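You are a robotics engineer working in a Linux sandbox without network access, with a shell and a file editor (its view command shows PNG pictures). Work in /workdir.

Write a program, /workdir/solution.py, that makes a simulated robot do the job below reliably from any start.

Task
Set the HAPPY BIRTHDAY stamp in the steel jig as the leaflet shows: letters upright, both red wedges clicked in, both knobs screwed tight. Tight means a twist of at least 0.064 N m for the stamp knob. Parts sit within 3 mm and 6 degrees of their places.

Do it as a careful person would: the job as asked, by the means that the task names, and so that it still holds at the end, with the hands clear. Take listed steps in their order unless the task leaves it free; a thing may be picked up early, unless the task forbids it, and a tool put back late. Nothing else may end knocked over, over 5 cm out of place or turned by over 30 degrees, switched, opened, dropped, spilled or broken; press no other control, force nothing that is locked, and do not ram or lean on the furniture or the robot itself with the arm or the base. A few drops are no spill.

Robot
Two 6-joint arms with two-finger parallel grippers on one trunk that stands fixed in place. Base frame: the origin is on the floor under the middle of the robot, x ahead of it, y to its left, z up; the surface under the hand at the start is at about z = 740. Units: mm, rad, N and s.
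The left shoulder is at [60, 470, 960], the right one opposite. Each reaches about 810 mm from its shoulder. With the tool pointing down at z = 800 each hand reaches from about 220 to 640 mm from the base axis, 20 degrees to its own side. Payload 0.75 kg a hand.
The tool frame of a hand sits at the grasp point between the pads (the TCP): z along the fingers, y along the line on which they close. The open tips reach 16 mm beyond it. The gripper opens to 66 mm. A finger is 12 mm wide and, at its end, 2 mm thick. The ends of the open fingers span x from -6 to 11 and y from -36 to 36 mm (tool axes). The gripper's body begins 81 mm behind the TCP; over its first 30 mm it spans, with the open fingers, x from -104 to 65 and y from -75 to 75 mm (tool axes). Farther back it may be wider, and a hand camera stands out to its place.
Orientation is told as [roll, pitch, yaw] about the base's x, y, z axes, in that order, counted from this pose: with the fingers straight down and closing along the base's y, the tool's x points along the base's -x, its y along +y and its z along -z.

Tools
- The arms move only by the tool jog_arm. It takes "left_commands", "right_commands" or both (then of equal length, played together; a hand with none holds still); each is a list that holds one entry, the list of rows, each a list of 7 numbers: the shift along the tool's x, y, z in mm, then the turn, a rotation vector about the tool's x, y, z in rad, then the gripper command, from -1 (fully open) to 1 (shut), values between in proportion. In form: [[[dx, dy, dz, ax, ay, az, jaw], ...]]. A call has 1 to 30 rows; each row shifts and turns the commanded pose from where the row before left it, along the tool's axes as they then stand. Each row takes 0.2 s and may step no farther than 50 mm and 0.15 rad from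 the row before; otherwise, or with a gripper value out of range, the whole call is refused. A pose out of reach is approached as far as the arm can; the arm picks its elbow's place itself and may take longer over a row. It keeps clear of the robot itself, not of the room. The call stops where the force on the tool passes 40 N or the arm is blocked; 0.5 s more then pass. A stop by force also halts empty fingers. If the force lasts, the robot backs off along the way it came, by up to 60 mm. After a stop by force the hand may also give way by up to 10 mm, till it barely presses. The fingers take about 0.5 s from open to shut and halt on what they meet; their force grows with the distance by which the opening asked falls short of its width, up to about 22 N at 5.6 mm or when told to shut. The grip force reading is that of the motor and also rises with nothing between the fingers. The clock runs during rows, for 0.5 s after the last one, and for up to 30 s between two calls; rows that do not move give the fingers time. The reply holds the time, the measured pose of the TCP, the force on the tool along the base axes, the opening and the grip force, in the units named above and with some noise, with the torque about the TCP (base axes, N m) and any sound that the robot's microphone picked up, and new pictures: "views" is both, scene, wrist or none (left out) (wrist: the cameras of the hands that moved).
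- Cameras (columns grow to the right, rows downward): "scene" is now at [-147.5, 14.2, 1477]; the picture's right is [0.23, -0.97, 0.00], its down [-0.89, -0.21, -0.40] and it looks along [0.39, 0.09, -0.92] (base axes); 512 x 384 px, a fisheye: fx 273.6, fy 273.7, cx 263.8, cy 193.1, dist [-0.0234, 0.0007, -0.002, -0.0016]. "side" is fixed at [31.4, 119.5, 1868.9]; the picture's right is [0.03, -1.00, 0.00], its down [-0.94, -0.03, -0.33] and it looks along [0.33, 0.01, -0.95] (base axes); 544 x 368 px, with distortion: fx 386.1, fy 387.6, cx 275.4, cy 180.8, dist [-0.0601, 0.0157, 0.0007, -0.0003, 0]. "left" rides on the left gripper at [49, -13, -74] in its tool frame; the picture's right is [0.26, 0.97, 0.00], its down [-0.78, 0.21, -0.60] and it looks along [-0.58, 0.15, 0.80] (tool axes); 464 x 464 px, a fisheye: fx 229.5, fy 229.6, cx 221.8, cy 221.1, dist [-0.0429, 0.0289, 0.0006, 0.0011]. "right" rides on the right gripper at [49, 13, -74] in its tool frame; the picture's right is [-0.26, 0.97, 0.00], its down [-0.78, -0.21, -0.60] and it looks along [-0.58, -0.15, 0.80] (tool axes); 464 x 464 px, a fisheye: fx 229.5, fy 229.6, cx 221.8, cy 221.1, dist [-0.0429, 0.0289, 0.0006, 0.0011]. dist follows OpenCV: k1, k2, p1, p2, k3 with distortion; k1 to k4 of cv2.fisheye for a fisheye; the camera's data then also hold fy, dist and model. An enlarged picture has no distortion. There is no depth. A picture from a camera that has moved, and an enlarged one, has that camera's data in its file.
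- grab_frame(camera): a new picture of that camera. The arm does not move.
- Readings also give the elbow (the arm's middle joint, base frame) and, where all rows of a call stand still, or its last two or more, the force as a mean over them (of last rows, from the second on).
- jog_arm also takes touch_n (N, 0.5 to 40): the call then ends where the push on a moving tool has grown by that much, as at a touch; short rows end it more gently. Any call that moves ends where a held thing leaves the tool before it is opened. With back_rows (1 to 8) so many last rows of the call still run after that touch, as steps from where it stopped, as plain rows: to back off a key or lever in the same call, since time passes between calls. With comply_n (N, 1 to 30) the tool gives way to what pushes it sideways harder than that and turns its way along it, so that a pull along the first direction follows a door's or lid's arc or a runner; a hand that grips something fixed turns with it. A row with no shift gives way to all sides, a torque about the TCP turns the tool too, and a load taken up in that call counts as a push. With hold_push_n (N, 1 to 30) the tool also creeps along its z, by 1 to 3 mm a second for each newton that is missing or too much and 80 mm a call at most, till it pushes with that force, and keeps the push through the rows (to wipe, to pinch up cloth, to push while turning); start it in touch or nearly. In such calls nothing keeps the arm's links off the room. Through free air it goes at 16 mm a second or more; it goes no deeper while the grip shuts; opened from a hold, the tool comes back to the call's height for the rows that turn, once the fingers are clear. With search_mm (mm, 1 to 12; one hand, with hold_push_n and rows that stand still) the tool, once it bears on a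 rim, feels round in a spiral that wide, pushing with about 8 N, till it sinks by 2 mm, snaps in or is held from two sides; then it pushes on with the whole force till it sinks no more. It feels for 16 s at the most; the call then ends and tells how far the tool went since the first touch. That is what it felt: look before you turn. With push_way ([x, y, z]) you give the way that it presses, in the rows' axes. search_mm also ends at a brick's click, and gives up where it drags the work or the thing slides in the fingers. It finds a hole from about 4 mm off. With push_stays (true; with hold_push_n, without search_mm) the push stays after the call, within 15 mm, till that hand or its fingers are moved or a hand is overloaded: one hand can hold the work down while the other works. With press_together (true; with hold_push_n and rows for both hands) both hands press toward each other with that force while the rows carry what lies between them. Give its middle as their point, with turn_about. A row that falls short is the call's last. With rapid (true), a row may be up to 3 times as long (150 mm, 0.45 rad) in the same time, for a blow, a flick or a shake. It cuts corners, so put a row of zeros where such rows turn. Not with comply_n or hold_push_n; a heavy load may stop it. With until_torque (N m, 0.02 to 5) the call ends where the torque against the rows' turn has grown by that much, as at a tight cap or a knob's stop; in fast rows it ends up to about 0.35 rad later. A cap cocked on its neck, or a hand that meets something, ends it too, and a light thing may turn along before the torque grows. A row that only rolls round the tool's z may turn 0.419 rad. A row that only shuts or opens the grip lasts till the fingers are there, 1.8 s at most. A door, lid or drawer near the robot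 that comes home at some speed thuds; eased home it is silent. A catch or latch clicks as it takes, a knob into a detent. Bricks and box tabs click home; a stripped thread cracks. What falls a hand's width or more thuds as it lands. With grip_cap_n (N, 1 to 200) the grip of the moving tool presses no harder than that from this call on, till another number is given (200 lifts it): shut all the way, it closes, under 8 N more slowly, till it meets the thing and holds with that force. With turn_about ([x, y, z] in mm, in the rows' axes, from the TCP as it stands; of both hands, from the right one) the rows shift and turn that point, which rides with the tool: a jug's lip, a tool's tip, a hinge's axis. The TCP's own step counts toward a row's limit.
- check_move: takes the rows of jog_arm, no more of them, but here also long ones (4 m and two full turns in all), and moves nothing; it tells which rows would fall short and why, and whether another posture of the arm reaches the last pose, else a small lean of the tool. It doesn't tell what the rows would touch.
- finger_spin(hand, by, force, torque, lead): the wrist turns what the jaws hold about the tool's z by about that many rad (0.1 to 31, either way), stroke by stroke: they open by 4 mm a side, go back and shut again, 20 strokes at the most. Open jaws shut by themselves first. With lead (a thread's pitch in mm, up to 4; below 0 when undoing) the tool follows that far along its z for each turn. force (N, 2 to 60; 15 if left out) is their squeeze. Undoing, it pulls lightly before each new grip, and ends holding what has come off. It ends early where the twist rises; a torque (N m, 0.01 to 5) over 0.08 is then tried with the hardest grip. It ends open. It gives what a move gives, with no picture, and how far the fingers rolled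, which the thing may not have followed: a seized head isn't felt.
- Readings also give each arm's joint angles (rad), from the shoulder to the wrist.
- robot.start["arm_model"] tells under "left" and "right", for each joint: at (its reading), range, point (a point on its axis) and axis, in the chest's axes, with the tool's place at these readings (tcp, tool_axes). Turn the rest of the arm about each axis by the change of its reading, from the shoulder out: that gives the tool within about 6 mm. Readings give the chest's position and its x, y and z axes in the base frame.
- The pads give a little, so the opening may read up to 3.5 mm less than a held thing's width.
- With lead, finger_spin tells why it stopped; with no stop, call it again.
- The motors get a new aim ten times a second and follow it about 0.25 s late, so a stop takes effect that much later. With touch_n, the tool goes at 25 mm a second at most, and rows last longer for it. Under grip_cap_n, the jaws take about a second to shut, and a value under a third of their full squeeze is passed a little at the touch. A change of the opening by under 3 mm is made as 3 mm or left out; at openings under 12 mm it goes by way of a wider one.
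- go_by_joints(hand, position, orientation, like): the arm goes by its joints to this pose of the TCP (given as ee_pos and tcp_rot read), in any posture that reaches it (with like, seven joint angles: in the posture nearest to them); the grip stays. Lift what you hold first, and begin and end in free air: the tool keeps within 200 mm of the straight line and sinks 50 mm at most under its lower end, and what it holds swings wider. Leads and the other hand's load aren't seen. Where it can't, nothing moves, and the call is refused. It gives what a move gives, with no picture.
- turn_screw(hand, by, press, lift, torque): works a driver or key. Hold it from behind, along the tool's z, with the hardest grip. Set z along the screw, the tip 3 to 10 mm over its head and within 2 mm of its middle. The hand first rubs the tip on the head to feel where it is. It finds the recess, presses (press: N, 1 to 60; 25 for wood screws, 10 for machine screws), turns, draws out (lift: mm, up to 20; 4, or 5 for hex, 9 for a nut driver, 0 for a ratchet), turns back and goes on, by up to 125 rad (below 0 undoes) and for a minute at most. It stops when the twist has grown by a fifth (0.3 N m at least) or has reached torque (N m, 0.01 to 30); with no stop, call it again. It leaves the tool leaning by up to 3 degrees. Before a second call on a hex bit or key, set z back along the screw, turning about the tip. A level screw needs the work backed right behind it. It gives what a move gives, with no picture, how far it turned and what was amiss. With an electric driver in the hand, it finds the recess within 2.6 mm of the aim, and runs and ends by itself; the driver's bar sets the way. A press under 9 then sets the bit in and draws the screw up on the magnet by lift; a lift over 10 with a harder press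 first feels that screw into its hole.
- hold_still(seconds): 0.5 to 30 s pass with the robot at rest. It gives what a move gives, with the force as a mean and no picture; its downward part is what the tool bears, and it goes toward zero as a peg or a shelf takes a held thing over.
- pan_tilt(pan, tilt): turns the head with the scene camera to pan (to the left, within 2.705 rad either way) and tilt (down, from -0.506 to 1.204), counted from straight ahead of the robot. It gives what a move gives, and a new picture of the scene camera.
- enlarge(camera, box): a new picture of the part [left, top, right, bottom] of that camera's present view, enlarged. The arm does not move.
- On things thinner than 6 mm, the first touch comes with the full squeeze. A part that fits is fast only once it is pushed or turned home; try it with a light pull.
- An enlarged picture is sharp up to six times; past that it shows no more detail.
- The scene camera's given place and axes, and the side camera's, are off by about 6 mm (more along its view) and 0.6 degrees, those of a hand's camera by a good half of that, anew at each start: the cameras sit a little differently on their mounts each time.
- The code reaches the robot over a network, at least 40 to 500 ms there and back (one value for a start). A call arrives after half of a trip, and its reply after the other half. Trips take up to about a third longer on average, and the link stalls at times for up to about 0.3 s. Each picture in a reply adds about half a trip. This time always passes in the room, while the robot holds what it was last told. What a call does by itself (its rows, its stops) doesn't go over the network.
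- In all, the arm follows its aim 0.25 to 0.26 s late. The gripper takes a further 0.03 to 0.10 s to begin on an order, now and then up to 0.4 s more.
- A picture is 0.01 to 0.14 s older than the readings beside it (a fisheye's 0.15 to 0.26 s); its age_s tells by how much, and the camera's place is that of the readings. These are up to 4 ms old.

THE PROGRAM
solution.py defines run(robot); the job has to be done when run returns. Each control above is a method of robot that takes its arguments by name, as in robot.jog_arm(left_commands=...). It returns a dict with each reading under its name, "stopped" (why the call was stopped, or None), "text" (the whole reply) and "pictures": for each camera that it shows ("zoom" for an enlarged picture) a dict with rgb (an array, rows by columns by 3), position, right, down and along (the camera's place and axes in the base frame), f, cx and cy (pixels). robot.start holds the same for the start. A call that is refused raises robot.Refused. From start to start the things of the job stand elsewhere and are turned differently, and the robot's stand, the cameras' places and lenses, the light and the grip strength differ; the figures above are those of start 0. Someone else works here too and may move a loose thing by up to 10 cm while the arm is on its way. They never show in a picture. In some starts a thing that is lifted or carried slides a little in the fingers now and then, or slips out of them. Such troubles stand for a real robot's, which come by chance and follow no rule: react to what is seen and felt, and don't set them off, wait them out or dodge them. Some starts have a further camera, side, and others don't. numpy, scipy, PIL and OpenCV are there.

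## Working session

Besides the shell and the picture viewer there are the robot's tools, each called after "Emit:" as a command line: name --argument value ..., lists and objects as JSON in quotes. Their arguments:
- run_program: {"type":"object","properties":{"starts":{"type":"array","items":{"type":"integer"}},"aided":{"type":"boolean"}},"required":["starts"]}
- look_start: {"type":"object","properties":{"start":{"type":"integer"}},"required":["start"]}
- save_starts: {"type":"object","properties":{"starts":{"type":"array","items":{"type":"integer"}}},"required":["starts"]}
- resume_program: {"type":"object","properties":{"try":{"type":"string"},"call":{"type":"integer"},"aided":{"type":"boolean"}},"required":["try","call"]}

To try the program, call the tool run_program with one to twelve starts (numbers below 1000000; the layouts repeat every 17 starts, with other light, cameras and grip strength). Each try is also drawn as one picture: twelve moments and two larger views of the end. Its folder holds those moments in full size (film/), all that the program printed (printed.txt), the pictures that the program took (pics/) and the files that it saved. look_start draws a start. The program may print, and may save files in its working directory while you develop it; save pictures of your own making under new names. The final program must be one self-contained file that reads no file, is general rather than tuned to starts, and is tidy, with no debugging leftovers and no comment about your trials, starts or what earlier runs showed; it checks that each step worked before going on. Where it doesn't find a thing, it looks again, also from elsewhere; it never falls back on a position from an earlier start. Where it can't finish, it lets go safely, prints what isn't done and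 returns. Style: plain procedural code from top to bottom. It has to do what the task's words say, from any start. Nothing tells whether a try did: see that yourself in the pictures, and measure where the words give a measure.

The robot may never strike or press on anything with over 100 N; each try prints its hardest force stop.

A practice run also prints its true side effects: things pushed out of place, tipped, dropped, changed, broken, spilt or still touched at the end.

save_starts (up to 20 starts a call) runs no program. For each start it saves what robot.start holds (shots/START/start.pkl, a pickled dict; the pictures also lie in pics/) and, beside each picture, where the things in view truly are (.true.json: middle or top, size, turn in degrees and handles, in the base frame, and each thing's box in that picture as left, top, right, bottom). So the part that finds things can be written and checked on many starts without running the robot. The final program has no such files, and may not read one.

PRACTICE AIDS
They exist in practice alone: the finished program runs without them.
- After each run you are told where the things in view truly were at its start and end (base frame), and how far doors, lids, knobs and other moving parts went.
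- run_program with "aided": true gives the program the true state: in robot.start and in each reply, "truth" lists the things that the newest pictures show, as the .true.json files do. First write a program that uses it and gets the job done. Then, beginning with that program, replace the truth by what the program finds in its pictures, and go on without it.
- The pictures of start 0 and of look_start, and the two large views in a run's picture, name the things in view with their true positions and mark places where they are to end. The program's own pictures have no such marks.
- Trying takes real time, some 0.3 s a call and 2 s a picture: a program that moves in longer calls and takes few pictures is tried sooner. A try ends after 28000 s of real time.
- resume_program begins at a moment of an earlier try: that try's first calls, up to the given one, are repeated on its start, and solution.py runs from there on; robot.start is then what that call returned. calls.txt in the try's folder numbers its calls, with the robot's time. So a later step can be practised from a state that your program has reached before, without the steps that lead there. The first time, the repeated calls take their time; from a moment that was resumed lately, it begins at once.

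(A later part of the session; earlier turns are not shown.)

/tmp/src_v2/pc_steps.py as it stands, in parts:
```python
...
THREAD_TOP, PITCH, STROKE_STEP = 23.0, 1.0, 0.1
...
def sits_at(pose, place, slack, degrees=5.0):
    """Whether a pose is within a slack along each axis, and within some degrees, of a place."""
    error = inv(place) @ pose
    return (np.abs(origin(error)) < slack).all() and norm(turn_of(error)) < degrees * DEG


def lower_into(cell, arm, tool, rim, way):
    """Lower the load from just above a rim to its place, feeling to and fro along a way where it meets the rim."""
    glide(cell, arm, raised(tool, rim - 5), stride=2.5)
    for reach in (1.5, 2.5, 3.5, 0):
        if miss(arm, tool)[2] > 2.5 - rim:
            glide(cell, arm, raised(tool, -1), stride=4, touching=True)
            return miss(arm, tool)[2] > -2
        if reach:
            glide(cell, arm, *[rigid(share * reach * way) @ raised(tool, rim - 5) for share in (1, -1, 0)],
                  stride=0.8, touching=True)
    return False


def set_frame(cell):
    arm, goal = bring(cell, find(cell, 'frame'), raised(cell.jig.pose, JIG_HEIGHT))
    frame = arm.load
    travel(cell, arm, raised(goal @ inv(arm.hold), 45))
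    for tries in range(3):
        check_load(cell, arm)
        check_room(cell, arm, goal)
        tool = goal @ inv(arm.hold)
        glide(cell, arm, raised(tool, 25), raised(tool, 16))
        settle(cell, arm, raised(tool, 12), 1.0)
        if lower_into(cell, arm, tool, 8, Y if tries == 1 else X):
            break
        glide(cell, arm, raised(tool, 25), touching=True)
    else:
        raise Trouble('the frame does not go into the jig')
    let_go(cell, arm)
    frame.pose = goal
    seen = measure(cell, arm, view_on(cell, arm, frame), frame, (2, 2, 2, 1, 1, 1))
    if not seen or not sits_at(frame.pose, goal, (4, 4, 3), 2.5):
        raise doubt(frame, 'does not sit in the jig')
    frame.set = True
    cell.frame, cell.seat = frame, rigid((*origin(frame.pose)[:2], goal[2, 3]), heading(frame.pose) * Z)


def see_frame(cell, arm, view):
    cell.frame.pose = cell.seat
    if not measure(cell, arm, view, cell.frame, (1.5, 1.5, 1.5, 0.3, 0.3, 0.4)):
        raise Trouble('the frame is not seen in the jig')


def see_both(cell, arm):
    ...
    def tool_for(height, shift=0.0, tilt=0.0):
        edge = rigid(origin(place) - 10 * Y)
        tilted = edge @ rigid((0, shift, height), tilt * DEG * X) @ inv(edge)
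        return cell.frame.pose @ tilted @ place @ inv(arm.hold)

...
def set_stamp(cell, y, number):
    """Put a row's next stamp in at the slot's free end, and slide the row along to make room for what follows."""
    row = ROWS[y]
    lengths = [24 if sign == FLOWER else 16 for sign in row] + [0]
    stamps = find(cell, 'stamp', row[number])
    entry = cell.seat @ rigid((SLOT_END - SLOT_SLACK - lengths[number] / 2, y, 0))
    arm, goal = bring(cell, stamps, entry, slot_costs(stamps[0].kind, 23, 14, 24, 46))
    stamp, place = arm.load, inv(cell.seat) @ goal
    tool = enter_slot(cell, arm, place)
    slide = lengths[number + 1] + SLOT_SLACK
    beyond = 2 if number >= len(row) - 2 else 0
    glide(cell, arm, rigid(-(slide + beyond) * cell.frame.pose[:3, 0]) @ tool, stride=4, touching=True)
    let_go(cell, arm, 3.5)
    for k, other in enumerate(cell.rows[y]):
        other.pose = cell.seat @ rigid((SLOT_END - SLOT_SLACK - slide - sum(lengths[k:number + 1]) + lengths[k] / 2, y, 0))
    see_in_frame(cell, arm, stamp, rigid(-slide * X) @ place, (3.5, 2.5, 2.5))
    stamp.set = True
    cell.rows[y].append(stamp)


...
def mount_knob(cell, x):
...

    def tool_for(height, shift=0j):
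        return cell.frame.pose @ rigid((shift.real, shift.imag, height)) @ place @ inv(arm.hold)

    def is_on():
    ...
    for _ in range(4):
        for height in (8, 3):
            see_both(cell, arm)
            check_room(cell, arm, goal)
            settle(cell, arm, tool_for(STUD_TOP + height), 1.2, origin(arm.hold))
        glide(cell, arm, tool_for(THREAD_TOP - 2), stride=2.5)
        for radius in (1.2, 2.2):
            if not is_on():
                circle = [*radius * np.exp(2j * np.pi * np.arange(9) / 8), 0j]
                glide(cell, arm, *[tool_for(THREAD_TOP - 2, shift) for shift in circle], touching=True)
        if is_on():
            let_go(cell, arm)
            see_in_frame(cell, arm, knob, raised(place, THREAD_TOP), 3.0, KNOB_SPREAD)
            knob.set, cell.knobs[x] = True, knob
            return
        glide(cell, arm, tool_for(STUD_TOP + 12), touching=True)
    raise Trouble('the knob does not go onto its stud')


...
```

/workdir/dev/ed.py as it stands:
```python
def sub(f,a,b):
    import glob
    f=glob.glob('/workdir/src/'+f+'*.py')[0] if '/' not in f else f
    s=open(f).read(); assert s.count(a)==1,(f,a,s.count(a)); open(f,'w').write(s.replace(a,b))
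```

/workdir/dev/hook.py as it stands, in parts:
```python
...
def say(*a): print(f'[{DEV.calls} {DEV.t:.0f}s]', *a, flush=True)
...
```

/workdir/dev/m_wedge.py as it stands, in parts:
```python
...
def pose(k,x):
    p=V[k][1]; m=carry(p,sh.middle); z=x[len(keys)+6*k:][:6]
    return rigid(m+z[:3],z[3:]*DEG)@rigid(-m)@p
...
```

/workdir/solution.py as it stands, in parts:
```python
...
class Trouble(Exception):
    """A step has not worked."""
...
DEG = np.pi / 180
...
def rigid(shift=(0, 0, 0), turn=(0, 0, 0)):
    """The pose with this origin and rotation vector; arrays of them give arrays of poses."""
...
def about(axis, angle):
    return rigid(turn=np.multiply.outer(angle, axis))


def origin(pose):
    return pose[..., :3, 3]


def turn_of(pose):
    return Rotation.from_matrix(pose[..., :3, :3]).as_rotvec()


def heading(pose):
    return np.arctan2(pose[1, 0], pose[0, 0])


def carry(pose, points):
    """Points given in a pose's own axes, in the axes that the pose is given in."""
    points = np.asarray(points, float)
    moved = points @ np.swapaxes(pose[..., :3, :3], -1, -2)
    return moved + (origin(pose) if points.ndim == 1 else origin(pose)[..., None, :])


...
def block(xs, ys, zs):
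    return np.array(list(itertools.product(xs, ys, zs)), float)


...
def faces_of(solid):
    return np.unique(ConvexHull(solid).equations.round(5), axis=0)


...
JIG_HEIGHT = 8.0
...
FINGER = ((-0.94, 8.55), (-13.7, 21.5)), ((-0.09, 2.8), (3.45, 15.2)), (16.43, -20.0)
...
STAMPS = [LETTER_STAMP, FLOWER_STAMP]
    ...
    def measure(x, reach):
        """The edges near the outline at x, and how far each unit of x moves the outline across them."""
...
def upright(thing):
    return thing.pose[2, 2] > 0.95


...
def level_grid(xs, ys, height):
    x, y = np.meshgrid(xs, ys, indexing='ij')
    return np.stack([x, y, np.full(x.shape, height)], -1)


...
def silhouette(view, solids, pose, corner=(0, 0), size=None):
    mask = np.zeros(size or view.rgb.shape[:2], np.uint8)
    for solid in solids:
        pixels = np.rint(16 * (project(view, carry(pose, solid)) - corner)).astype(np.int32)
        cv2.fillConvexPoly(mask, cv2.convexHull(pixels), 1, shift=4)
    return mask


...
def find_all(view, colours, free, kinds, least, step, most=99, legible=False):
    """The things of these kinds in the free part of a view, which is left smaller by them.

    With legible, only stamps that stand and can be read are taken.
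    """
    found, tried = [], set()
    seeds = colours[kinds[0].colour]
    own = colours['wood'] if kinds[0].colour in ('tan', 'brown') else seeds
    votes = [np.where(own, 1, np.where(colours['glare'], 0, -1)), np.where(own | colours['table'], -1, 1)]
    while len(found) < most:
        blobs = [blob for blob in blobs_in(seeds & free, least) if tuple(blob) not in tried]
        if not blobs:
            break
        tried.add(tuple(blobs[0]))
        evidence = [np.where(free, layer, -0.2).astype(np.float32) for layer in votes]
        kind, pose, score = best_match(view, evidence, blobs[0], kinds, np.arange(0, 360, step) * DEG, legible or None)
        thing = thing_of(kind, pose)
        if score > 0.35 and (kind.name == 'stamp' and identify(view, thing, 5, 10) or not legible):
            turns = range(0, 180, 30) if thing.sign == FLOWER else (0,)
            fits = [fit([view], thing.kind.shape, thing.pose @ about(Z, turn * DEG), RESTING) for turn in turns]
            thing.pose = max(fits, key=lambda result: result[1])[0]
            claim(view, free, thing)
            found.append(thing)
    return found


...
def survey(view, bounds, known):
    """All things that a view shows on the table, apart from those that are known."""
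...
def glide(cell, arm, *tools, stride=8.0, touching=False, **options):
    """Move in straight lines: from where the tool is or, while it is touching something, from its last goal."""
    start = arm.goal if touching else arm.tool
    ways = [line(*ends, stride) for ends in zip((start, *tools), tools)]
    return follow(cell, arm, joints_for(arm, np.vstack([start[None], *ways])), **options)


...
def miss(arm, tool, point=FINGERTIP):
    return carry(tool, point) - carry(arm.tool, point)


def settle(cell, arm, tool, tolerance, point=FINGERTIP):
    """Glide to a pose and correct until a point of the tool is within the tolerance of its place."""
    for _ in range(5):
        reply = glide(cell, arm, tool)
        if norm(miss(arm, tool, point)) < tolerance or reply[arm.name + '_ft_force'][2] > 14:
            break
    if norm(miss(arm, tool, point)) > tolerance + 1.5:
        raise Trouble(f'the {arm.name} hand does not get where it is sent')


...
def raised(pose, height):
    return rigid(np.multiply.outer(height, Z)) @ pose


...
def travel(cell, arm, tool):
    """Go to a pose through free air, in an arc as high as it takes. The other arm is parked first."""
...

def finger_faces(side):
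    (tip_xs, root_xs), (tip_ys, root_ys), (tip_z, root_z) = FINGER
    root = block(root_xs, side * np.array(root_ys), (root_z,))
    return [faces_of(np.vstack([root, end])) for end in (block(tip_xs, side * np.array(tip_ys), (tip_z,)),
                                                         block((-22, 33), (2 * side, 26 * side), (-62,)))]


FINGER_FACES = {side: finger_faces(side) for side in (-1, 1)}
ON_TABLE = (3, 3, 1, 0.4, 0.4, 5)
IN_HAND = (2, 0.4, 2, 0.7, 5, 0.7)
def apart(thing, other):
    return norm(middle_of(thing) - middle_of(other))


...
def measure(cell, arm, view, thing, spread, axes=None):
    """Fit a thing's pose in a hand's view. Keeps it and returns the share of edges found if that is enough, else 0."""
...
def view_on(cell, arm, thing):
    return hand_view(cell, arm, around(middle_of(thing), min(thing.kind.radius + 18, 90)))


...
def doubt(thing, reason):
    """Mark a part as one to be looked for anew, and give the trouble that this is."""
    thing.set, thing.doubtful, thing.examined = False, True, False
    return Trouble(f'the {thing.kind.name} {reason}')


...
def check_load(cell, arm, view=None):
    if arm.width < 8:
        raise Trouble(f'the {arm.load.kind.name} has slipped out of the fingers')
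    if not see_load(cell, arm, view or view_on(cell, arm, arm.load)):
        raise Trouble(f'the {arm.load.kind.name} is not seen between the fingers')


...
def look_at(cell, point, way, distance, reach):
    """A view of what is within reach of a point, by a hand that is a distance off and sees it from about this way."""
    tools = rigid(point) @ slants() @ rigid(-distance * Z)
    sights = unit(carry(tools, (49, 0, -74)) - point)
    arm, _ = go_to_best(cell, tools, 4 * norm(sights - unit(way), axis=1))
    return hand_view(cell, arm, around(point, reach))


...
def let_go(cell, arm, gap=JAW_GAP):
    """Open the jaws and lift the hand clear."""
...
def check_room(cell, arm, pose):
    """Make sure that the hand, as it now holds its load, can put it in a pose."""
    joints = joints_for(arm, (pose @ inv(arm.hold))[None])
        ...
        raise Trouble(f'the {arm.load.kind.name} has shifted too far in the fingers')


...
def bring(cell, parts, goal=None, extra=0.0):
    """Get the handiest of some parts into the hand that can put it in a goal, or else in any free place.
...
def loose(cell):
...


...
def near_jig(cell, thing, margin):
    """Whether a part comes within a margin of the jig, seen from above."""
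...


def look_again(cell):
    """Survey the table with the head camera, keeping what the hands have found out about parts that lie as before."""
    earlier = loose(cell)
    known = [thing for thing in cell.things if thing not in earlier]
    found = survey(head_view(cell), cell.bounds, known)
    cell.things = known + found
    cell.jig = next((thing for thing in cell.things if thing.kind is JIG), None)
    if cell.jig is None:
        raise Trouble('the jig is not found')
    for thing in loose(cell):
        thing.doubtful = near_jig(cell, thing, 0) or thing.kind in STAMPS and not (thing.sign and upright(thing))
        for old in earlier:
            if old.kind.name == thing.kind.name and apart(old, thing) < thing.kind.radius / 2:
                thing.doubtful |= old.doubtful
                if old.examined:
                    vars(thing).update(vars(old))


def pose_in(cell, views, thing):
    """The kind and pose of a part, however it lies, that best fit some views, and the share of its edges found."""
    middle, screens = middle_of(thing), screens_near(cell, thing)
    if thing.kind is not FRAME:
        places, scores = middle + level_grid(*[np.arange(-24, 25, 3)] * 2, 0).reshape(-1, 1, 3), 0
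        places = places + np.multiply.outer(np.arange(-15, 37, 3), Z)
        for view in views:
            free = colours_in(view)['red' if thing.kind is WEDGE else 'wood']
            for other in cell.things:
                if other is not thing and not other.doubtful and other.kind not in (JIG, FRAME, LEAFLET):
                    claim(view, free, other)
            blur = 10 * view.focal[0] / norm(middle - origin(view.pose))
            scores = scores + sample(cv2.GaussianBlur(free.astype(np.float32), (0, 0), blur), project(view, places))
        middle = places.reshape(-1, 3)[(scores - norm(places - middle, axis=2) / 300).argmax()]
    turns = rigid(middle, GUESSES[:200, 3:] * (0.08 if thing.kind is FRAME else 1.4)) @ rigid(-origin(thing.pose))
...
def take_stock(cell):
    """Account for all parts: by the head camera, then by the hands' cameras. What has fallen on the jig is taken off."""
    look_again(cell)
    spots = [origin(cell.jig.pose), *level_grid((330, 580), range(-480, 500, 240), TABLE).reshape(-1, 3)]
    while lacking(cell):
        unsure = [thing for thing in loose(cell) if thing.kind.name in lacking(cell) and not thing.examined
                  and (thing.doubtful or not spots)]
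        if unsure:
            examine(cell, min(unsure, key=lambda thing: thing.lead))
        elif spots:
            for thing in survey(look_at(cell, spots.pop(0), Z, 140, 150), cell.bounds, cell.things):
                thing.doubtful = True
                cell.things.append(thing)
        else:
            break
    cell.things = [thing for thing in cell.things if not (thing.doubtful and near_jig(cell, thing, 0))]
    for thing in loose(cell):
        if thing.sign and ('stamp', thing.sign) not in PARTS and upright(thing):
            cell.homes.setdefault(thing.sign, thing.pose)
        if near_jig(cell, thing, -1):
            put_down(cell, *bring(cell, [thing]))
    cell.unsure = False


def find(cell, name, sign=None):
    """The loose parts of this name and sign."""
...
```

View /tmp/m.png

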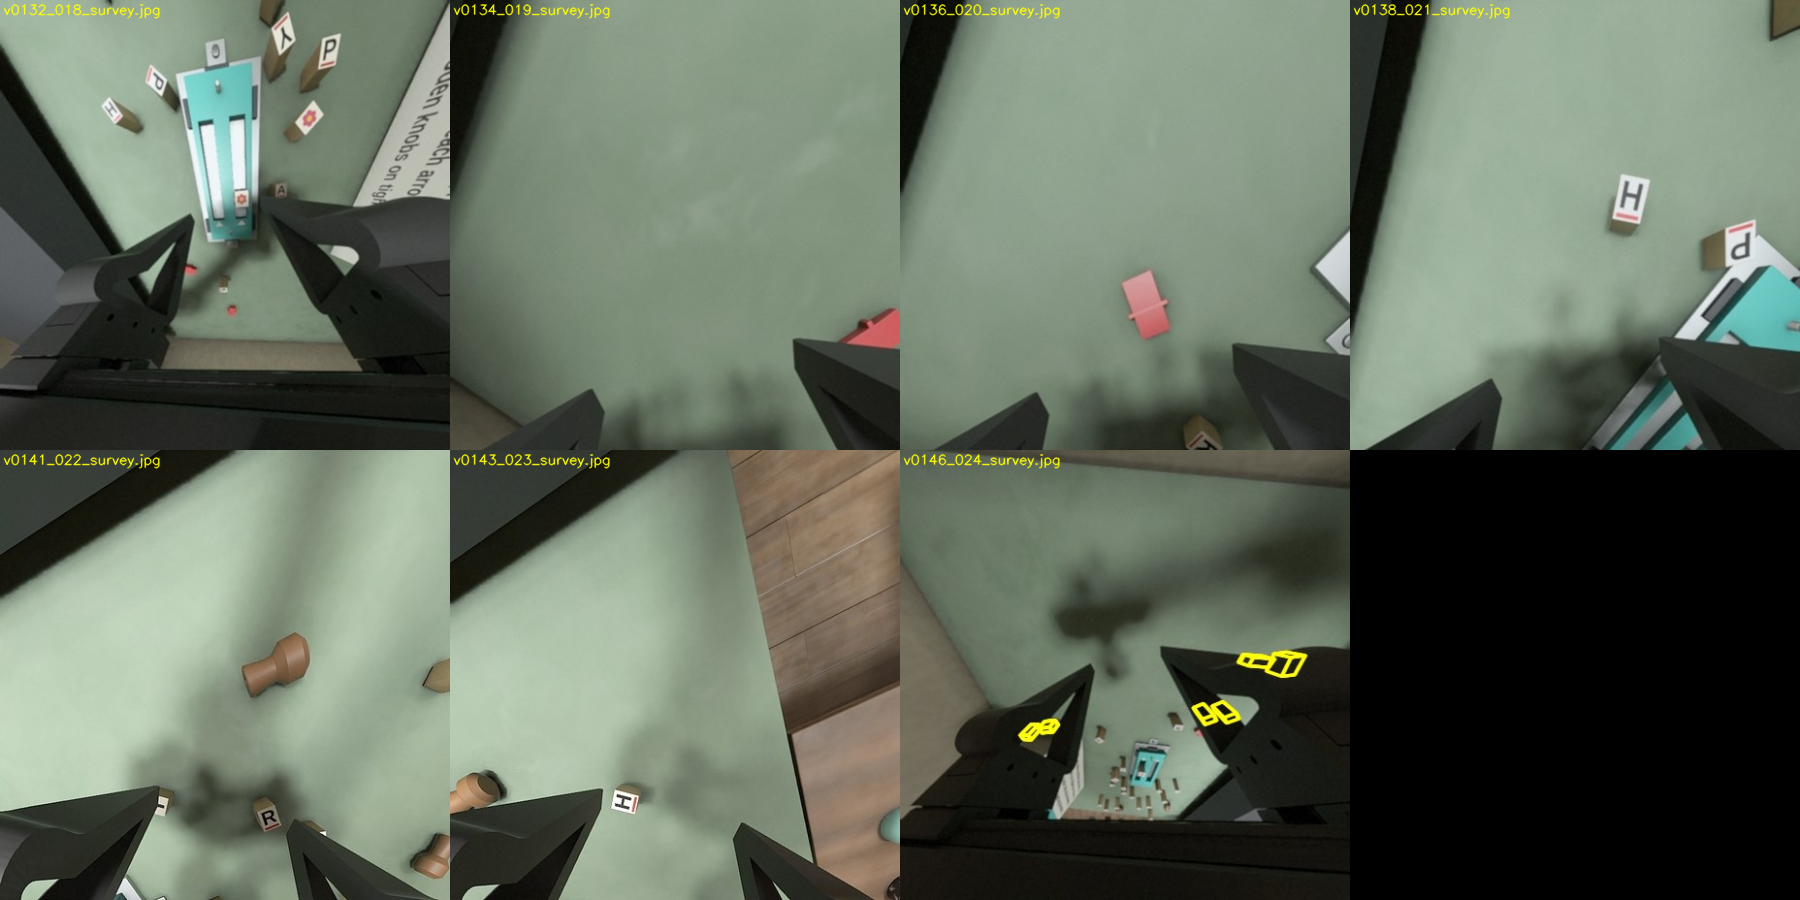

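```bash
cd /workdir && cat dev/ed.py && cp -r src /tmp/src_v3 && python3 - <<'P'
exec(open('dev/ed.py').read())
sub('p6','''    """Glide to a pose and correct until a point of the tool is within the tolerance of its place."""
    for _ in range(5):
        reply = glide(cell, arm, tool)
        if norm(miss(arm, tool, point)) < tolerance or reply[arm.name + '_ft_force'][2] > 14:
            break
    if norm(miss(arm, tool, point)) > tolerance + 1.5:
        raise Trouble(f'the {arm.name} hand does not get where it is sent')
''','''    """Glide to a pose, and correct till a point of the tool is within a tolerance of it that grows after some tries."""
    for extra in 0.3 * np.maximum(np.arange(-3, 7), 0):
        reply = glide(cell, arm, tool)
        if norm(miss(arm, tool, point)) < tolerance + extra or reply[arm.name + '_ft_force'][2] > 14:
            break
    if norm(miss(arm, tool, point)) > tolerance + 2:
        raise Trouble(f'the {arm.name} hand does not get where it is sent')


def feel_round(cell, arm, tool, radius):
    """Take a hand that bears on something once round a level circle."""
    glide(cell, arm, *rigid(carry(about(Z, np.arange(9) * np.pi / 4), radius * X)) @ tool, tool, touching=True)
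''')
s=open('src/pc_steps.py').read()
a=s.index('def lower_into'); b=s.index('def see_frame')
s=s[:a]+'''def set_frame(cell):
    """Lower the frame between the jig's stops, feeling for the way in if it lands on one of them."""
    arm, goal = bring(cell, find(cell, 'frame'), raised(cell.jig.pose, JIG_HEIGHT))
    frame = arm.load
    travel(cell, arm, raised(goal @ inv(arm.hold), 45))
    check_load(cell, arm)
    check_room(cell, arm, goal)
    tool = goal @ inv(arm.hold)
    glide(cell, arm, raised(tool, 25), raised(tool, 16))
    settle(cell, arm, raised(tool, 12), 1.0)
    glide(cell, arm, raised(tool, 3), stride=2.5)
    for radius in (2, 4, 6):
        if miss(arm, tool)[2] > -5.5:
            glide(cell, arm, raised(tool, -1), stride=4, touching=True)
        check_load(cell, arm)
        say('  LOWER', radius, origin(inv(goal) @ frame.pose), turn_of(inv(goal) @ frame.pose) / DEG)
        if sits_at(frame.pose, goal, (6, 6, 2), 1.5):
            break
        feel_round(cell, arm, raised(tool, max(-miss(arm, tool)[2] - 4, -1)), radius)
    let_go(cell, arm)
    if not measure(cell, arm, view_on(cell, arm, frame), frame, (2, 2, 2, 1, 1, 1)):
        raise doubt(frame, 'is not seen on the jig')
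    if not sits_at(frame.pose, goal, (5, 5, 3), 1.6):
        frame.examined = True
        raise Trouble('the frame does not sit in the jig')
    frame.set = True
    cell.frame, cell.seat = frame, rigid((*origin(frame.pose)[:2], goal[2, 3]), heading(frame.pose) * Z)


'''+s[b:]
open('src/pc_steps.py','w').write(s)
sub('pc','''    beyond = 2 if number >= len(row) - 2 else 0
    glide(cell, arm, rigid(-(slide + beyond) * cell.frame.pose[:3, 0]) @ tool, stride=4, touching=True)
''','''    way = -cell.frame.pose[:3, 0]
    tool = rigid(slide * way) @ tool
    glide(cell, arm, rigid(way) @ tool, stride=4, touching=True)
    short = way @ miss(arm, tool, origin(arm.hold))
    if short > 1:
        glide(cell, arm, rigid(min(short + 1.5, 7) * way) @ tool, stride=4, touching=True)
''')
sub('pc','rigid(-slide * X) @ place, (3.5, 2.5, 2.5))','rigid(-slide * X) @ place, (5, 2.5, 2.5))')
sub('pc','''    def tool_for(height, shift=0j):
        return cell.frame.pose @ rigid((shift.real, shift.imag, height)) @ place @ inv(arm.hold)
''','''    def tool_for(height):
        return cell.frame.pose @ raised(place, height) @ inv(arm.hold)
''')
sub('pc','''                circle = [*radius * np.exp(2j * np.pi * np.arange(9) / 8), 0j]
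                glide(cell, arm, *[tool_for(THREAD_TOP - 2, shift) for shift in circle], touching=True)
''','''                feel_round(cell, arm, tool_for(THREAD_TOP - 2), radius)
''')
sub('p5',"np.where(colours['glare'], 0, -1))","np.where(colours['glare'] | colours['teal'], 0, -1))")
sub('pa','''def finger_faces(side):
    (tip_xs, root_xs), (tip_ys, root_ys), (tip_z, root_z) = FINGER
    root = block(root_xs, side * np.array(root_ys), (root_z,))
    return [faces_of(np.vstack([root, end])) for end in (block(tip_xs, side * np.array(tip_ys), (tip_z,)),
                                                         block((-22, 33), (2 * side, 26 * side), (-62,)))]


FINGER_FACES = {side: finger_faces(side) for side in (-1, 1)}
''','''def finger_solids(side):
    (tip_xs, root_xs), (tip_ys, root_ys), (tip_z, root_z) = FINGER
    root = block(root_xs, side * np.array(root_ys), (root_z,))
    return [np.vstack([root, end]) for end in (block(tip_xs, side * np.array(tip_ys), (tip_z,)),
                                               block((-22, 33), (2 * side, 26 * side), (-62,)))]


FINGER_FACES = {side: [faces_of(solid) for solid in finger_solids(side)] for side in (-1, 1)}
''')
sub('pb','''    for thing in loose(cell):
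        thing.doubtful = near_jig(cell, thing, 0) or thing.kind in STAMPS and not (thing.sign and upright(thing))
        for old in earlier:
            if old.kind.name == thing.kind.name and apart(old, thing) < thing.kind.radius / 2:
                thing.doubtful |= old.doubtful
                if old.examined:
                    vars(thing).update(vars(old))
''','''    for thing in loose(cell):
        thing.doubtful = near_jig(cell, thing, 0) or thing.kind in STAMPS and not (thing.sign and upright(thing))
    for old in earlier:
        same = [thing for thing in found if thing.kind.name == old.kind.name and apart(old, thing) < old.kind.radius / 2]
        for thing in same[:1]:
            thing.doubtful |= old.doubtful
            if old.examined:
                vars(thing).update(vars(old))
        if not same and old.doubtful and near_jig(cell, old, 0):
            cell.things.append(old)


def scan(cell, spot):
    """The unknown things that a hand's camera shows round a spot on the table."""
    view = look_at(cell, spot, Z, 170, 150)
    for arm, side in itertools.product([arm for arm in cell.arms if not arm.parked], (-1, 1)):
        fingers = silhouette(view, finger_solids(side), arm.tool @ rigid(side * arm.width / 2 * Y))
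        view.rgb = np.where(cv2.dilate(fingers, np.ones((15, 15), np.uint8))[..., None], 255, view.rgb)
    found = survey(view, np.clip([spot[:2] - 150, spot[:2] + 150], *cell.bounds), cell.things)
    for thing in found:
        thing.doubtful = True
    return found
''')
sub('pb','''            for thing in survey(look_at(cell, spots.pop(0), Z, 140, 150), cell.bounds, cell.things):
                thing.doubtful = True
                cell.things.append(thing)
''','''            cell.things += scan(cell, spots.pop(0))
''')
sub('pb','level_grid((330, 580), range','level_grid((330, 600), range')
P
sed -i '/lower_into/d' dev/hook2.py; sed -i '/see_fingers/d' dev/hook.py; dev/build.sh && python3 -c "
import solution"
```

```text
def sub(f,a,b):
    import glob
    f=glob.glob('/workdir/src/'+f+'*.py')[0] if '/' not in f else f
    s=open(f).read(); assert s.count(a)==1,(f,a,s.count(a)); open(f,'w').write(s.replace(a,b))
```

Emit:
run_program --starts '[101,102,103,104]'

```text
start 101: the program ran to its end; ended at 2882 s after 1226 calls; force stops 0; side effects: none; picture: runs/025_start101/film.png
truly, at the start (base frame, mm): stamp frame middle [712.0, -343.0, 754.0], turned -163.0 degrees; flower stamp middle [586.0, 55.0, 758.0], turned 127.0 degrees; letter h stamp middle [296.0, -411.0, 758.0], turned -103.0 degrees; letter a stamp middle [449.0, -240.0, 758.0], turned 47.0 degrees; letter p stamp middle [510.0, 318.0, 758.0], turned 47.0 degrees; letter p stamp middle [591.0, 145.0, 758.0], turned 16.0 degrees; letter y stamp middle [381.0, 217.0, 758.0], turned -141.0 degrees; flower stamp middle [578.0, -69.0, 758.0], turned -90.0 degrees; letter b stamp middle [420.0, -95.0, 758.0], turned 131.0 degrees; letter i stamp middle [588.0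, -9.0, 758.0], turned 107.0 degrees; letter r stamp middle [657.0, 130.0, 758.0], turned -120.0 degrees; letter t stamp middle [562.0, 216.0, 758.0], turned 25.0 degrees; letter h stamp middle [485.0, 114.0, 758.0], turned -118.0 degrees; letter d stamp middle [685.0, 252.0, 758.0], turned -154.0 degrees; letter a stamp middle [458.0, -401.0, 758.0], turned 128.0 degrees; letter y stamp middle [601.0, -137.0, 758.0], turned -69.0 degrees
truly, at the end (base frame, mm): stamp frame middle [502.0, -83.0, 762.0], turned -90.0 degrees; flower stamp middle [523.0, -128.0, 766.0], turned 90.0 degrees; letter h stamp middle [523.0, -44.0, 766.0], turned -90.0 degrees; letter a stamp middle [481.0, -116.0, 766.0], turned -90.0 degrees; letter p stamp middle [523.0, -76.0, 766.0], turned -90.0 degrees; letter p stamp middle [523.0, -92.0, 766.0], turned -90.0 degrees; letter y stamp middle [523.0, -108.0, 766.0], turned -90.0 degrees; flower stamp middle [523.0, -24.0, 766.0], turned -90.0 degrees; letter b stamp middle [481.0, -20.0, 766.0], turned -90.0 degrees; letter i stamp middle [481.0, -36.0, 766.0], turned -90.0 degrees; letter r stamp middle [481.0, -52.0, 766.0], turned -90.0 degrees; letter t stamp middle [481.0, -68.0, 766.0], turned -90.0 degrees; letter h stamp middle [481.0, -84.0, 766.0], turned -90.0 degrees; letter d stamp middle [481.0, -100.0, 766.0], turned -90.0 degrees; letter a stamp middle [523.0, -60.0, 766.0], turned -90.0 degrees; letter y stamp middle [481.0, -132.0, 766.0], turned -90.0 degrees
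5 twist -0.01
[1175 2757s]   fit r frame share 0.70 [-0.86  0.03  0.03] [ 0.09  0.2  -0.16] z 8.0 w 44.4
[1175 2757s]   fit r knob share 0.86 [ 0.08 -0.36 -0.5 ] [ 0.42 -0.36  0.  ] z 25.4 w 44.4
[1175 2757s]   IN FRAME [ 0.22 -0.19 -0.5 ] [ 0.42 -0.36  0.  ]
[1175 2757s]   height 17.54 turned 30.0 twist 0.09
[1182 2783s]   fit r frame share 0.66 [-1.22  0.09 -0.13] [ 0.06  0.08 -0.04] z 7.8 w 44.4
[1182 2783s]   fit r knob share 0.89 [ 0.19 -0.27 -0.32] [ 0.3  -0.33 -0.  ] z 24.9 w 44.4
[1182 2783s]   IN FRAME [ 0.32 -0.15 -0.32] [ 0.3  -0.33 -0.  ]
[1182 2783s]   height 17.22 turned 32.5 twist 0.02
[1189 2808s]   fit r frame share 0.67 [-1.22  0.25 -0.01] [ 0.08  0.14 -0.06] z 7.9 w 44.4
[1189 2808s]   fit r knob share 0.85 [ 0.17 -0.31 -0.35] [ 0.32 -0.29 -0.01] z 24.7 w 44.4
[1189 2808s]   IN FRAME [ 0.28 -0.18 -0.35] [ 0.32 -0.29 -0.01]
[1189 2808s]   height 16.87 turned 35.0 twist -0.04
[1196 2833s]   fit r frame share 0.67 [-0.79 -0.02  0.02] [ 0.09  0.16 -0.18] z 8.0 w 44.4
[1196 2833s]   fit r knob share 0.86 [ 0.1  -0.31 -0.54] [ 0.41 -0.3  -0.01] z 24.1 w 44.4
[1196 2833s]   IN FRAME [ 0.22 -0.14 -0.54] [ 0.41 -0.3  -0.01]
[1196 2833s]   height 16.33 turned 37.5 twist 0.11
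[1201 2844s] REPLY jog_arm {'until_torque': 0.1} stopped in row 5 (right hand): the torque grew by the amount asked; the commanded pose is now the measured one ['stopped in row 5 (right hand): the torque grew by the amount asked; the commanded pose is now the measured one']
[1202 2846s]   twist 0.31924315031418216
[1207 2855s]   fit r frame share 0.69 [-0.62  0.19 -0.03] [ 0.08  0.25 -0.37] z 7.9 w 44.4
[1207 2855s]   fit r knob share 0.85 [ 0.07 -0.4   0.06] [ 0.47 -0.27  0.  ] z 24.2 w 44.4
[1207 2855s]   IN FRAME [ 0.18 -0.21  0.06] [ 0.47 -0.27  0.  ]
[1207 2855s]   height 16.40 turned 38.3 twist 0.32
[1211 2864s] STEP 23 restore_spares
[1219 2869s] survey {'leaflet': 0, 'jig': 0, 'frame': 0, 'wedge': 0, 'knob': 0} EKL []
[1219 2869s] STEP 24 check_rows
[1226 2869s] final * 0.9733499
[1226 2869s] final H 0.89684373
[1226 2869s] final A 0.9125704
[1226 2869s] final P 0.9116069
[1226 2869s] final P 0.90906966
[1226 2869s] final Y 0.9244906
[1226 2869s] final * 0.943584
[1226 2869s] final B 0.8625573
[1226 2869s] final I 0.9103359
[1226 2869s] final R 0.8595905
[1226 2869s] final T 0.87804997
[1226 2869s] final H 0.8614898
[1226 2869s] final D 0.84506774
[1226 2869s] final A 0.8639623
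[1226 2869s] final Y 0.94896823
[1226 2869s] STEP 25 withdraw
[1226 2869s] end; real 1152 s

start 102: the program ran to its end; ended at 2541 s after 1307 calls; force stops 0; side effects: none; picture: runs/025_start102/film.png
truly, at the start (base frame, mm): stamp frame middle [587.0, -183.0, 754.0], turned -84.0 degrees; flower stamp middle [552.0, 87.0, 758.0], turned 15.0 degrees; letter h stamp middle [320.0, -451.0, 758.0], turned -106.0 degrees; letter a stamp middle [310.0, -364.0, 758.0], turned -36.0 degrees; letter p stamp middle [341.0, -79.0, 758.0], turned -2.0 degrees; letter p stamp middle [457.0, 260.0, 758.0], turned -176.0 degrees; letter y stamp middle [511.0, 238.0, 758.0], turned -146.0 degrees; flower stamp middle [476.0, -264.0, 758.0], turned 123.0 degrees; letter b stamp middle [419.0, -237.0, 758.0], turned 132.0 degrees; letter i stamp middle [612.0, 127.0, 758.0], turned 81.0 degrees; letter r stamp middle [651.0, 182.0, 758.0], turned -177.0 degrees; letter t stamp middle [404.0, 212.0, 758.0], turned 139.0 degrees; letter h stamp middle [390.0, 154.0, 758.0], turned -175.0 degrees; letter d stamp middle [642.0, 353.0, 758.0], turned 180.0 degrees; letter a stamp middle [535.0, -1.0, 758.0], turned -170.0 degrees; letter y stamp middle [608.0, 50.0, 758.0], turned 114.0 degrees
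truly, at the end (base frame, mm): stamp frame middle [452.0, -33.0, 762.0], turned -90.0 degrees; flower stamp middle [473.0, -78.0, 766.0], turned 90.0 degrees; letter h stamp middle [473.0, 6.0, 766.0], turned -90.0 degrees; letter a stamp middle [473.0, -10.0, 766.0], turned -90.0 degrees; letter p stamp middle [473.0, -26.0, 766.0], turned -90.0 degrees; letter p stamp middle [473.0, -42.0, 766.0], turned -90.0 degrees; letter y stamp middle [473.0, -58.0, 766.0], turned -90.0 degrees; flower stamp middle [473.0, 26.0, 766.0], turned 90.0 degrees; letter b stamp middle [431.0, 30.0, 766.0], turned -90.0 degrees; letter i stamp middle [431.0, 14.0, 766.0], turned -90.0 degrees; letter r stamp middle [431.0, -2.0, 766.0], turned -90.0 degrees; letter t stamp middle [431.0, -18.0, 766.0], turned -90.0 degrees; letter h stamp middle [431.0, -34.0, 766.0], turned -90.0 degrees; letter d stamp middle [431.0, -50.0, 766.0], turned -90.0 degrees; letter a stamp middle [431.0, -66.0, 766.0], turned -90.0 degrees; letter y stamp middle [431.0, -82.0, 766.0], turned -90.0 degrees
1.55 -0.23  0.56] [0.08 0.23 0.15] z 8.7 w 44.3
[1251 2432s]   fit r knob share 0.97 [ 0.01 -0.06 -0.44] [ 0.13 -0.1  -0.  ] z 26.3 w 44.3
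[1251 2432s]   IN FRAME [ 0.05 -0.   -0.44] [ 0.13 -0.1  -0.  ]
[1251 2432s]   height 17.79 turned 28.3 twist 0.06
[1258 2454s]   fit r frame share 0.73 [-1.41  0.02  0.47] [0.24 0.15 0.1 ] z 8.6 w 44.5
[1258 2454s]   fit r knob share 0.96 [-0.02 -0.02 -0.35] [ 0.06 -0.25 -0.  ] z 25.6 w 44.5
[1258 2454s]   IN FRAME [ 0.08  0.   -0.35] [ 0.06 -0.25 -0.  ]
[1258 2454s]   height 17.45 turned 30.8 twist 0.08
[1265 2474s]   fit r frame share 0.73 [-1.48  0.33  0.52] [0.19 0.31 0.31] z 8.7 w 44.2
[1265 2474s]   fit r knob share 0.97 [ 0.04 -0.18 -0.32] [ 0.32 -0.21 -0.01] z 25.5 w 44.2
[1265 2474s]   IN FRAME [ 0.13 -0.05 -0.32] [ 0.32 -0.21 -0.01]
[1265 2474s]   height 17.12 turned 33.3 twist 0.06
[1273 2495s]   fit r frame share 0.77 [-0.77  0.56  0.24] [0.06 0.23 0.05] z 8.4 w 44.3
[1273 2495s]   fit r knob share 0.97 [-0.02 -0.07 -0.48] [ 0.16 -0.08 -0.  ] z 24.9 w 44.3
[1273 2495s]   IN FRAME [ 0.02 -0.01 -0.48] [ 0.16 -0.08 -0.  ]
[1273 2495s]   height 16.64 turned 35.8 twist 0.09
[1280 2504s]     settle 7 [ 0.07  0.39 -0.  ] [ 0.09 -0.05  0.04]
[1282 2513s] REPLY jog_arm {'until_torque': 0.1} stopped in row 21 (right hand): the torque grew by the amount asked; the commanded pose is now the measured one ['stopped in row 21 (right hand): the torque grew by the amount asked; the commanded pose is now the measured one']
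[1283 2515s]   twist 0.3695631509725434
[1288 2526s]   fit r frame share 0.72 [-1.22  0.23  0.65] [0.31 0.39 0.06] z 8.8 w 44.4
[1288 2526s]   fit r knob share 0.97 [ 0.03 -0.22 -0.05] [ 0.31 -0.33 -0.01] z 24.9 w 44.4
[1288 2526s]   IN FRAME [ 0.16 -0.1  -0.05] [ 0.31 -0.33 -0.01]
[1288 2526s]   height 16.59 turned 38.1 twist 0.35
[1292 2532s] STEP 23 restore_spares
[1300 2537s] survey {'leaflet': 0, 'jig': 0, 'frame': 0, 'wedge': 0, 'knob': 0} EKL []
[1300 2537s] STEP 24 check_rows
[1307 2537s] final * 0.9567398
[1307 2537s] final H 0.8361265
[1307 2537s] final A 0.90115696
[1307 2537s] final P 0.92028177
[1307 2537s] final P 0.9245285
[1307 2537s] final Y 0.93767047
[1307 2537s] final * 0.9348907
[1307 2537s] final B 0.8351541
[1307 2537s] final I 0.8877192
[1307 2537s] final R 0.83554757
[1307 2537s] final T 0.86961764
[1307 2537s] final H 0.8527773
[1307 2537s] final D 0.82300025
[1307 2537s] final A 0.8827233
[1307 2537s] final Y 0.95063454
[1307 2537s] STEP 25 withdraw
[1307 2537s] end; real 1100 s

start 103: the program ran to its end; ended at 2713 s after 1155 calls; force stops 0; side effects: none; picture: runs/025_start103/film.png
truly, at the start (base frame, mm): stamp frame middle [709.0, -394.0, 754.0], turned 169.0 degrees; flower stamp middle [557.0, 21.0, 758.0], turned -134.0 degrees; letter h stamp middle [318.0, 57.0, 758.0], turned 23.0 degrees; letter a stamp middle [534.0, -59.0, 758.0], turned 5.0 degrees; letter p stamp middle [565.0, 70.0, 758.0], turned 3.0 degrees; letter p stamp middle [384.0, 74.0, 758.0], turned -132.0 degrees; letter y stamp middle [615.0, 307.0, 758.0], turned 155.0 degrees; flower stamp middle [337.0, -359.0, 758.0], turned 55.0 degrees; letter b stamp middle [610.0, -201.0, 758.0], turned -135.0 degrees; letter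 i stamp middle [337.0, 172.0, 758.0], turned -41.0 degrees; letter r stamp middle [388.0, 255.0, 758.0], turned 89.0 degrees; letter t stamp middle [428.0, 288.0, 758.0], turned 75.0 degrees; letter h stamp middle [344.0, 429.0, 758.0], turned 141.0 degrees; letter d stamp middle [585.0, 363.0, 758.0], turned 112.0 degrees; letter a stamp middle [514.0, 131.0, 758.0], turned -34.0 degrees; letter y stamp middle [520.0, 87.0, 758.0], turned -153.0 degrees
truly, at the end (base frame, mm): stamp frame middle [452.0, -33.0, 762.0], turned -90.0 degrees; flower stamp middle [473.0, -79.0, 766.0], turned -90.0 degrees; letter h stamp middle [473.0, 6.0, 766.0], turned -90.0 degrees; letter a stamp middle [431.0, -66.0, 766.0], turned -90.0 degrees; letter p stamp middle [473.0, -43.0, 766.0], turned -90.0 degrees; letter p stamp middle [473.0, -26.0, 766.0], turned -90.0 degrees; letter y stamp middle [473.0, -59.0, 766.0], turned -90.0 degrees; flower stamp middle [473.0, 26.0, 766.0], turned -90.0 degrees; letter b stamp middle [431.0, 30.0, 766.0], turned -90.0 degrees; letter i stamp middle [431.0, 14.0, 766.0], turned -90.0 degrees; letter r stamp middle [431.0, -2.0, 766.0], turned -90.0 degrees; letter t stamp middle [431.0, -18.0, 766.0], turned -90.0 degrees; letter h stamp middle [431.0, -34.0, 766.0], turned -90.0 degrees; letter d stamp middle [431.0, -50.0, 766.0], turned -90.0 degrees; letter a stamp middle [473.0, -10.0, 766.0], turned -90.0 degrees; letter y stamp middle [431.0, -82.0, 766.0], turned -90.0 degrees
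6 turned 26.0 twist 0.09
[1105 2593s]   fit r frame share 0.67 [-1.77  1.02 -0.31] [0.21 0.04 0.01] z 7.7 w 44.4
[1105 2593s]   fit r knob share 0.88 [ 0.02 -0.32 -0.44] [ 0.42 -0.55 -0.  ] z 25.4 w 44.4
[1105 2593s]   IN FRAME [ 0.24 -0.15 -0.44] [ 0.42 -0.55 -0.  ]
[1105 2593s]   height 18.02 turned 28.5 twist 0.05
[1113 2615s]   fit r frame share 0.66 [-1.74  0.77 -0.25] [0.19 0.06 0.09] z 7.8 w 44.4
[1113 2615s]   fit r knob share 0.88 [ 0.   -0.35 -0.42] [ 0.54 -0.5   0.  ] z 25.1 w 44.4
[1113 2615s]   IN FRAME [ 0.2  -0.13 -0.42] [ 0.54 -0.5   0.  ]
[1113 2615s]   height 17.60 turned 31.0 twist 0.04
[1120 2640s]   fit r frame share 0.68 [-1.58  0.79 -0.36] [0.15 0.06 0.05] z 7.7 w 43.7
[1120 2640s]   fit r knob share 0.88 [ 0.03 -0.31 -0.35] [ 0.45 -0.45  0.  ] z 24.7 w 43.7
[1120 2640s]   IN FRAME [ 0.21 -0.13 -0.35] [ 0.45 -0.45  0.  ]
[1120 2640s]   height 17.25 turned 33.5 twist 0.07
[1127 2662s]   fit r frame share 0.66 [-1.91  0.51 -0.14] [0.22 0.03 0.16] z 7.9 w 44.4
[1127 2662s]   fit r knob share 0.90 [ 0.01 -0.28 -0.34] [ 0.44 -0.51  0.  ] z 24.4 w 44.4
[1127 2662s]   IN FRAME [ 0.22 -0.1  -0.34] [ 0.44 -0.51  0.  ]
[1127 2662s]   height 16.91 turned 36.0 twist 0.07
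[1130 2674s] REPLY jog_arm {'until_torque': 0.1} stopped in row 21 (right hand): the torque grew by the amount asked; the commanded pose is now the measured one ['stopped in row 21 (right hand): the torque grew by the amount asked; the commanded pose is now the measured one']
[1131 2675s]   twist 0.21962771764052325
[1136 2688s]   fit r frame share 0.68 [-1.56  0.79 -0.42] [0.2  0.02 0.  ] z 7.6 w 43.4
[1136 2688s]   fit r knob share 0.92 [ 0.07 -0.28 -0.32] [ 0.41 -0.47 -0.  ] z 23.9 w 43.4
[1136 2688s]   IN FRAME [ 0.25 -0.11 -0.31] [ 0.41 -0.47 -0.  ]
[1136 2688s]   height 16.60 turned 38.4 twist 0.20
[1140 2696s] STEP 23 restore_spares
[1148 2701s] survey {'leaflet': 0, 'jig': 0, 'frame': 0, 'wedge': 0, 'knob': 0} EKL []
[1148 2701s] STEP 24 check_rows
[1155 2701s] final * 0.97747827
[1155 2701s] final H 0.9182712
[1155 2701s] final A 0.94418997
[1155 2701s] final P 0.9600138
[1155 2701s] final P 0.95792127
[1155 2701s] final Y 0.9678858
[1155 2701s] final * 0.96771234
[1155 2701s] final B 0.8882023
[1155 2701s] final I 0.9475999
[1155 2701s] final R 0.9326773
[1155 2701s] final T 0.94472593
[1155 2701s] final H 0.9304154
[1155 2701s] final D 0.9263495
[1155 2701s] final A 0.93623334
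[1155 2701s] final Y 0.90997154
[1155 2701s] STEP 25 withdraw
[1155 2701s] end; real 1062 s

start 104: the program ran to its end; ended at 2261 s after 1115 calls; force stops 0; side effects: none; picture: runs/025_start104/film.png
truly, at the start (base frame, mm): stamp frame middle [286.0, -66.0, 754.0], turned 89.0 degrees; flower stamp middle [552.0, 401.0, 758.0], turned -178.0 degrees; letter h stamp middle [474.0, -254.0, 758.0], turned -151.0 degrees; letter a stamp middle [514.0, -205.0, 758.0], turned 161.0 degrees; letter p stamp middle [316.0, 138.0, 758.0], turned 150.0 degrees; letter p stamp middle [575.0, 260.0, 758.0], turned 165.0 degrees; letter y stamp middle [520.0, 7.0, 758.0], turned 162.0 degrees; flower stamp middle [369.0, -324.0, 758.0], turned 67.0 degrees; letter b stamp middle [423.0, -319.0, 758.0], turned -124.0 degrees; letter i stamp middle [630.0, 250.0, 758.0], turned -159.0 degrees; letter r stamp middle [438.0, 289.0, 758.0], turned -3.0 degrees; letter t stamp middle [346.0, 278.0, 758.0], turned 30.0 degrees; letter h stamp middle [552.0, -97.0, 758.0], turned 143.0 degrees; letter d stamp middle [618.0, 113.0, 758.0], turned -124.0 degrees; letter a stamp middle [498.0, -412.0, 758.0], turned -137.0 degrees; letter y stamp middle [571.0, 99.0, 758.0], turned 54.0 degrees
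truly, at the end (base frame, mm): stamp frame middle [452.0, -33.0, 762.0], turned -90.0 degrees; flower stamp middle [473.0, -78.0, 766.0], turned 90.0 degrees; letter h stamp middle [473.0, 6.0, 766.0], turned -90.0 degrees; letter a stamp middle [473.0, -10.0, 766.0], turned -90.0 degrees; letter p stamp middle [473.0, -26.0, 766.0], turned -90.0 degrees; letter p stamp middle [473.0, -42.0, 766.0], turned -90.0 degrees; letter y stamp middle [431.0, -82.0, 766.0], turned -90.0 degrees; flower stamp middle [473.0, 26.0, 766.0], turned -90.0 degrees; letter b stamp middle [431.0, 30.0, 766.0], turned -90.0 degrees; letter i stamp middle [431.0, 14.0, 766.0], turned -90.0 degrees; letter r stamp middle [431.0, -2.0, 766.0], turned -90.0 degrees; letter t stamp middle [431.0, -18.0, 766.0], turned -90.0 degrees; letter h stamp middle [431.0, -34.0, 766.0], turned -90.0 degrees; letter d stamp middle [431.0, -50.0, 766.0], turned -90.0 degrees; letter a stamp middle [431.0, -66.0, 766.0], turned -90.0 degrees; letter y stamp middle [473.0, -58.0, 766.0], turned -90.0 degrees
rned 25.0 twist 0.08
[1065 2156s]   fit r frame share 0.76 [-1.01  0.65  0.85] [ 0.16  0.06 -0.02] z 9.0 w 44.4
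[1065 2156s]   fit r knob share 0.96 [-0.13  0.04 -0.66] [-0.01 -0.24  0.  ] z 26.6 w 44.4
[1065 2156s]   IN FRAME [-0.03  0.03 -0.66] [-0.01 -0.24  0.  ]
[1065 2156s]   height 17.91 turned 27.5 twist 0.07
[1072 2176s]   fit r frame share 0.74 [-1.25  0.64  0.89] [ 0.14  0.04 -0.02] z 9.0 w 44.4
[1072 2176s]   fit r knob share 0.98 [-0.15  0.03 -0.46] [-0.04 -0.24 -0.  ] z 26.2 w 44.4
[1072 2176s]   IN FRAME [-0.06  0.01 -0.46] [-0.04 -0.24 -0.  ]
[1072 2176s]   height 17.44 turned 30.0 twist 0.09
[1079 2198s]   fit r frame share 0.76 [-1.28  0.59  0.81] [0.14 0.04 0.07] z 8.9 w 44.4
[1079 2198s]   fit r knob share 0.98 [-0.13  0.03 -0.36] [-0.04 -0.21 -0.  ] z 25.8 w 44.4
[1079 2198s]   IN FRAME [-0.04  0.01 -0.36] [-0.04 -0.21 -0.  ]
[1079 2198s]   height 17.08 turned 32.5 twist 0.11
[1086 2219s]   fit r frame share 0.74 [-1.27  0.86  0.88] [0.22 0.03 0.07] z 9.0 w 44.4
[1086 2219s]   fit r knob share 0.99 [-0.14  0.03 -0.34] [-0.03 -0.29  0.  ] z 25.4 w 44.4
[1086 2219s]   IN FRAME [-0.03  0.02 -0.34] [-0.03 -0.29  0.  ]
[1086 2219s]   height 16.74 turned 35.0 twist -0.03
[1089 2231s] REPLY jog_arm {'until_torque': 0.1} stopped in row 26 (right hand): the torque grew by the amount asked; the commanded pose is now the measured one ['stopped in row 26 (right hand): the torque grew by the amount asked; the commanded pose is now the measured one']
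[1090 2233s]   twist 0.3601525613208898
[1096 2245s]   fit r frame share 0.70 [-0.77  0.46  1.02] [ 0.17 -0.04 -0.26] z 9.1 w 44.4
[1096 2245s]   fit r knob share 0.98 [-0.16  0.07 -0.48] [-0.1  -0.26 -0.  ] z 25.1 w 44.4
[1096 2245s]   IN FRAME [-0.06  0.03 -0.48] [-0.1  -0.26 -0.  ]
[1096 2245s]   height 16.26 turned 37.9 twist 0.25
[1100 2251s] STEP 23 restore_spares
[1108 2256s] survey {'leaflet': 0, 'jig': 0, 'frame': 0, 'wedge': 0, 'knob': 0} EKL []
[1108 2256s] STEP 24 check_rows
[1115 2256s] final * 0.964983
[1115 2256s] final H 0.9401578
[1115 2256s] final A 0.9625139
[1115 2256s] final P 0.9713259
[1115 2256s] final P 0.97020555
[1115 2256s] final Y 0.96893746
[1115 2256s] final * 0.97957927
[1115 2256s] final B 0.8414532
[1115 2256s] final I 0.88590777
[1115 2256s] final R 0.8812265
[1115 2256s] final T 0.920712
[1115 2256s] final H 0.8863468
[1115 2256s] final D 0.8818591
[1115 2256s] final A 0.9350522
[1115 2256s] final Y 0.93705356
[1115 2256s] STEP 25 withdraw
[1115 2256s] end; real 970 s
```

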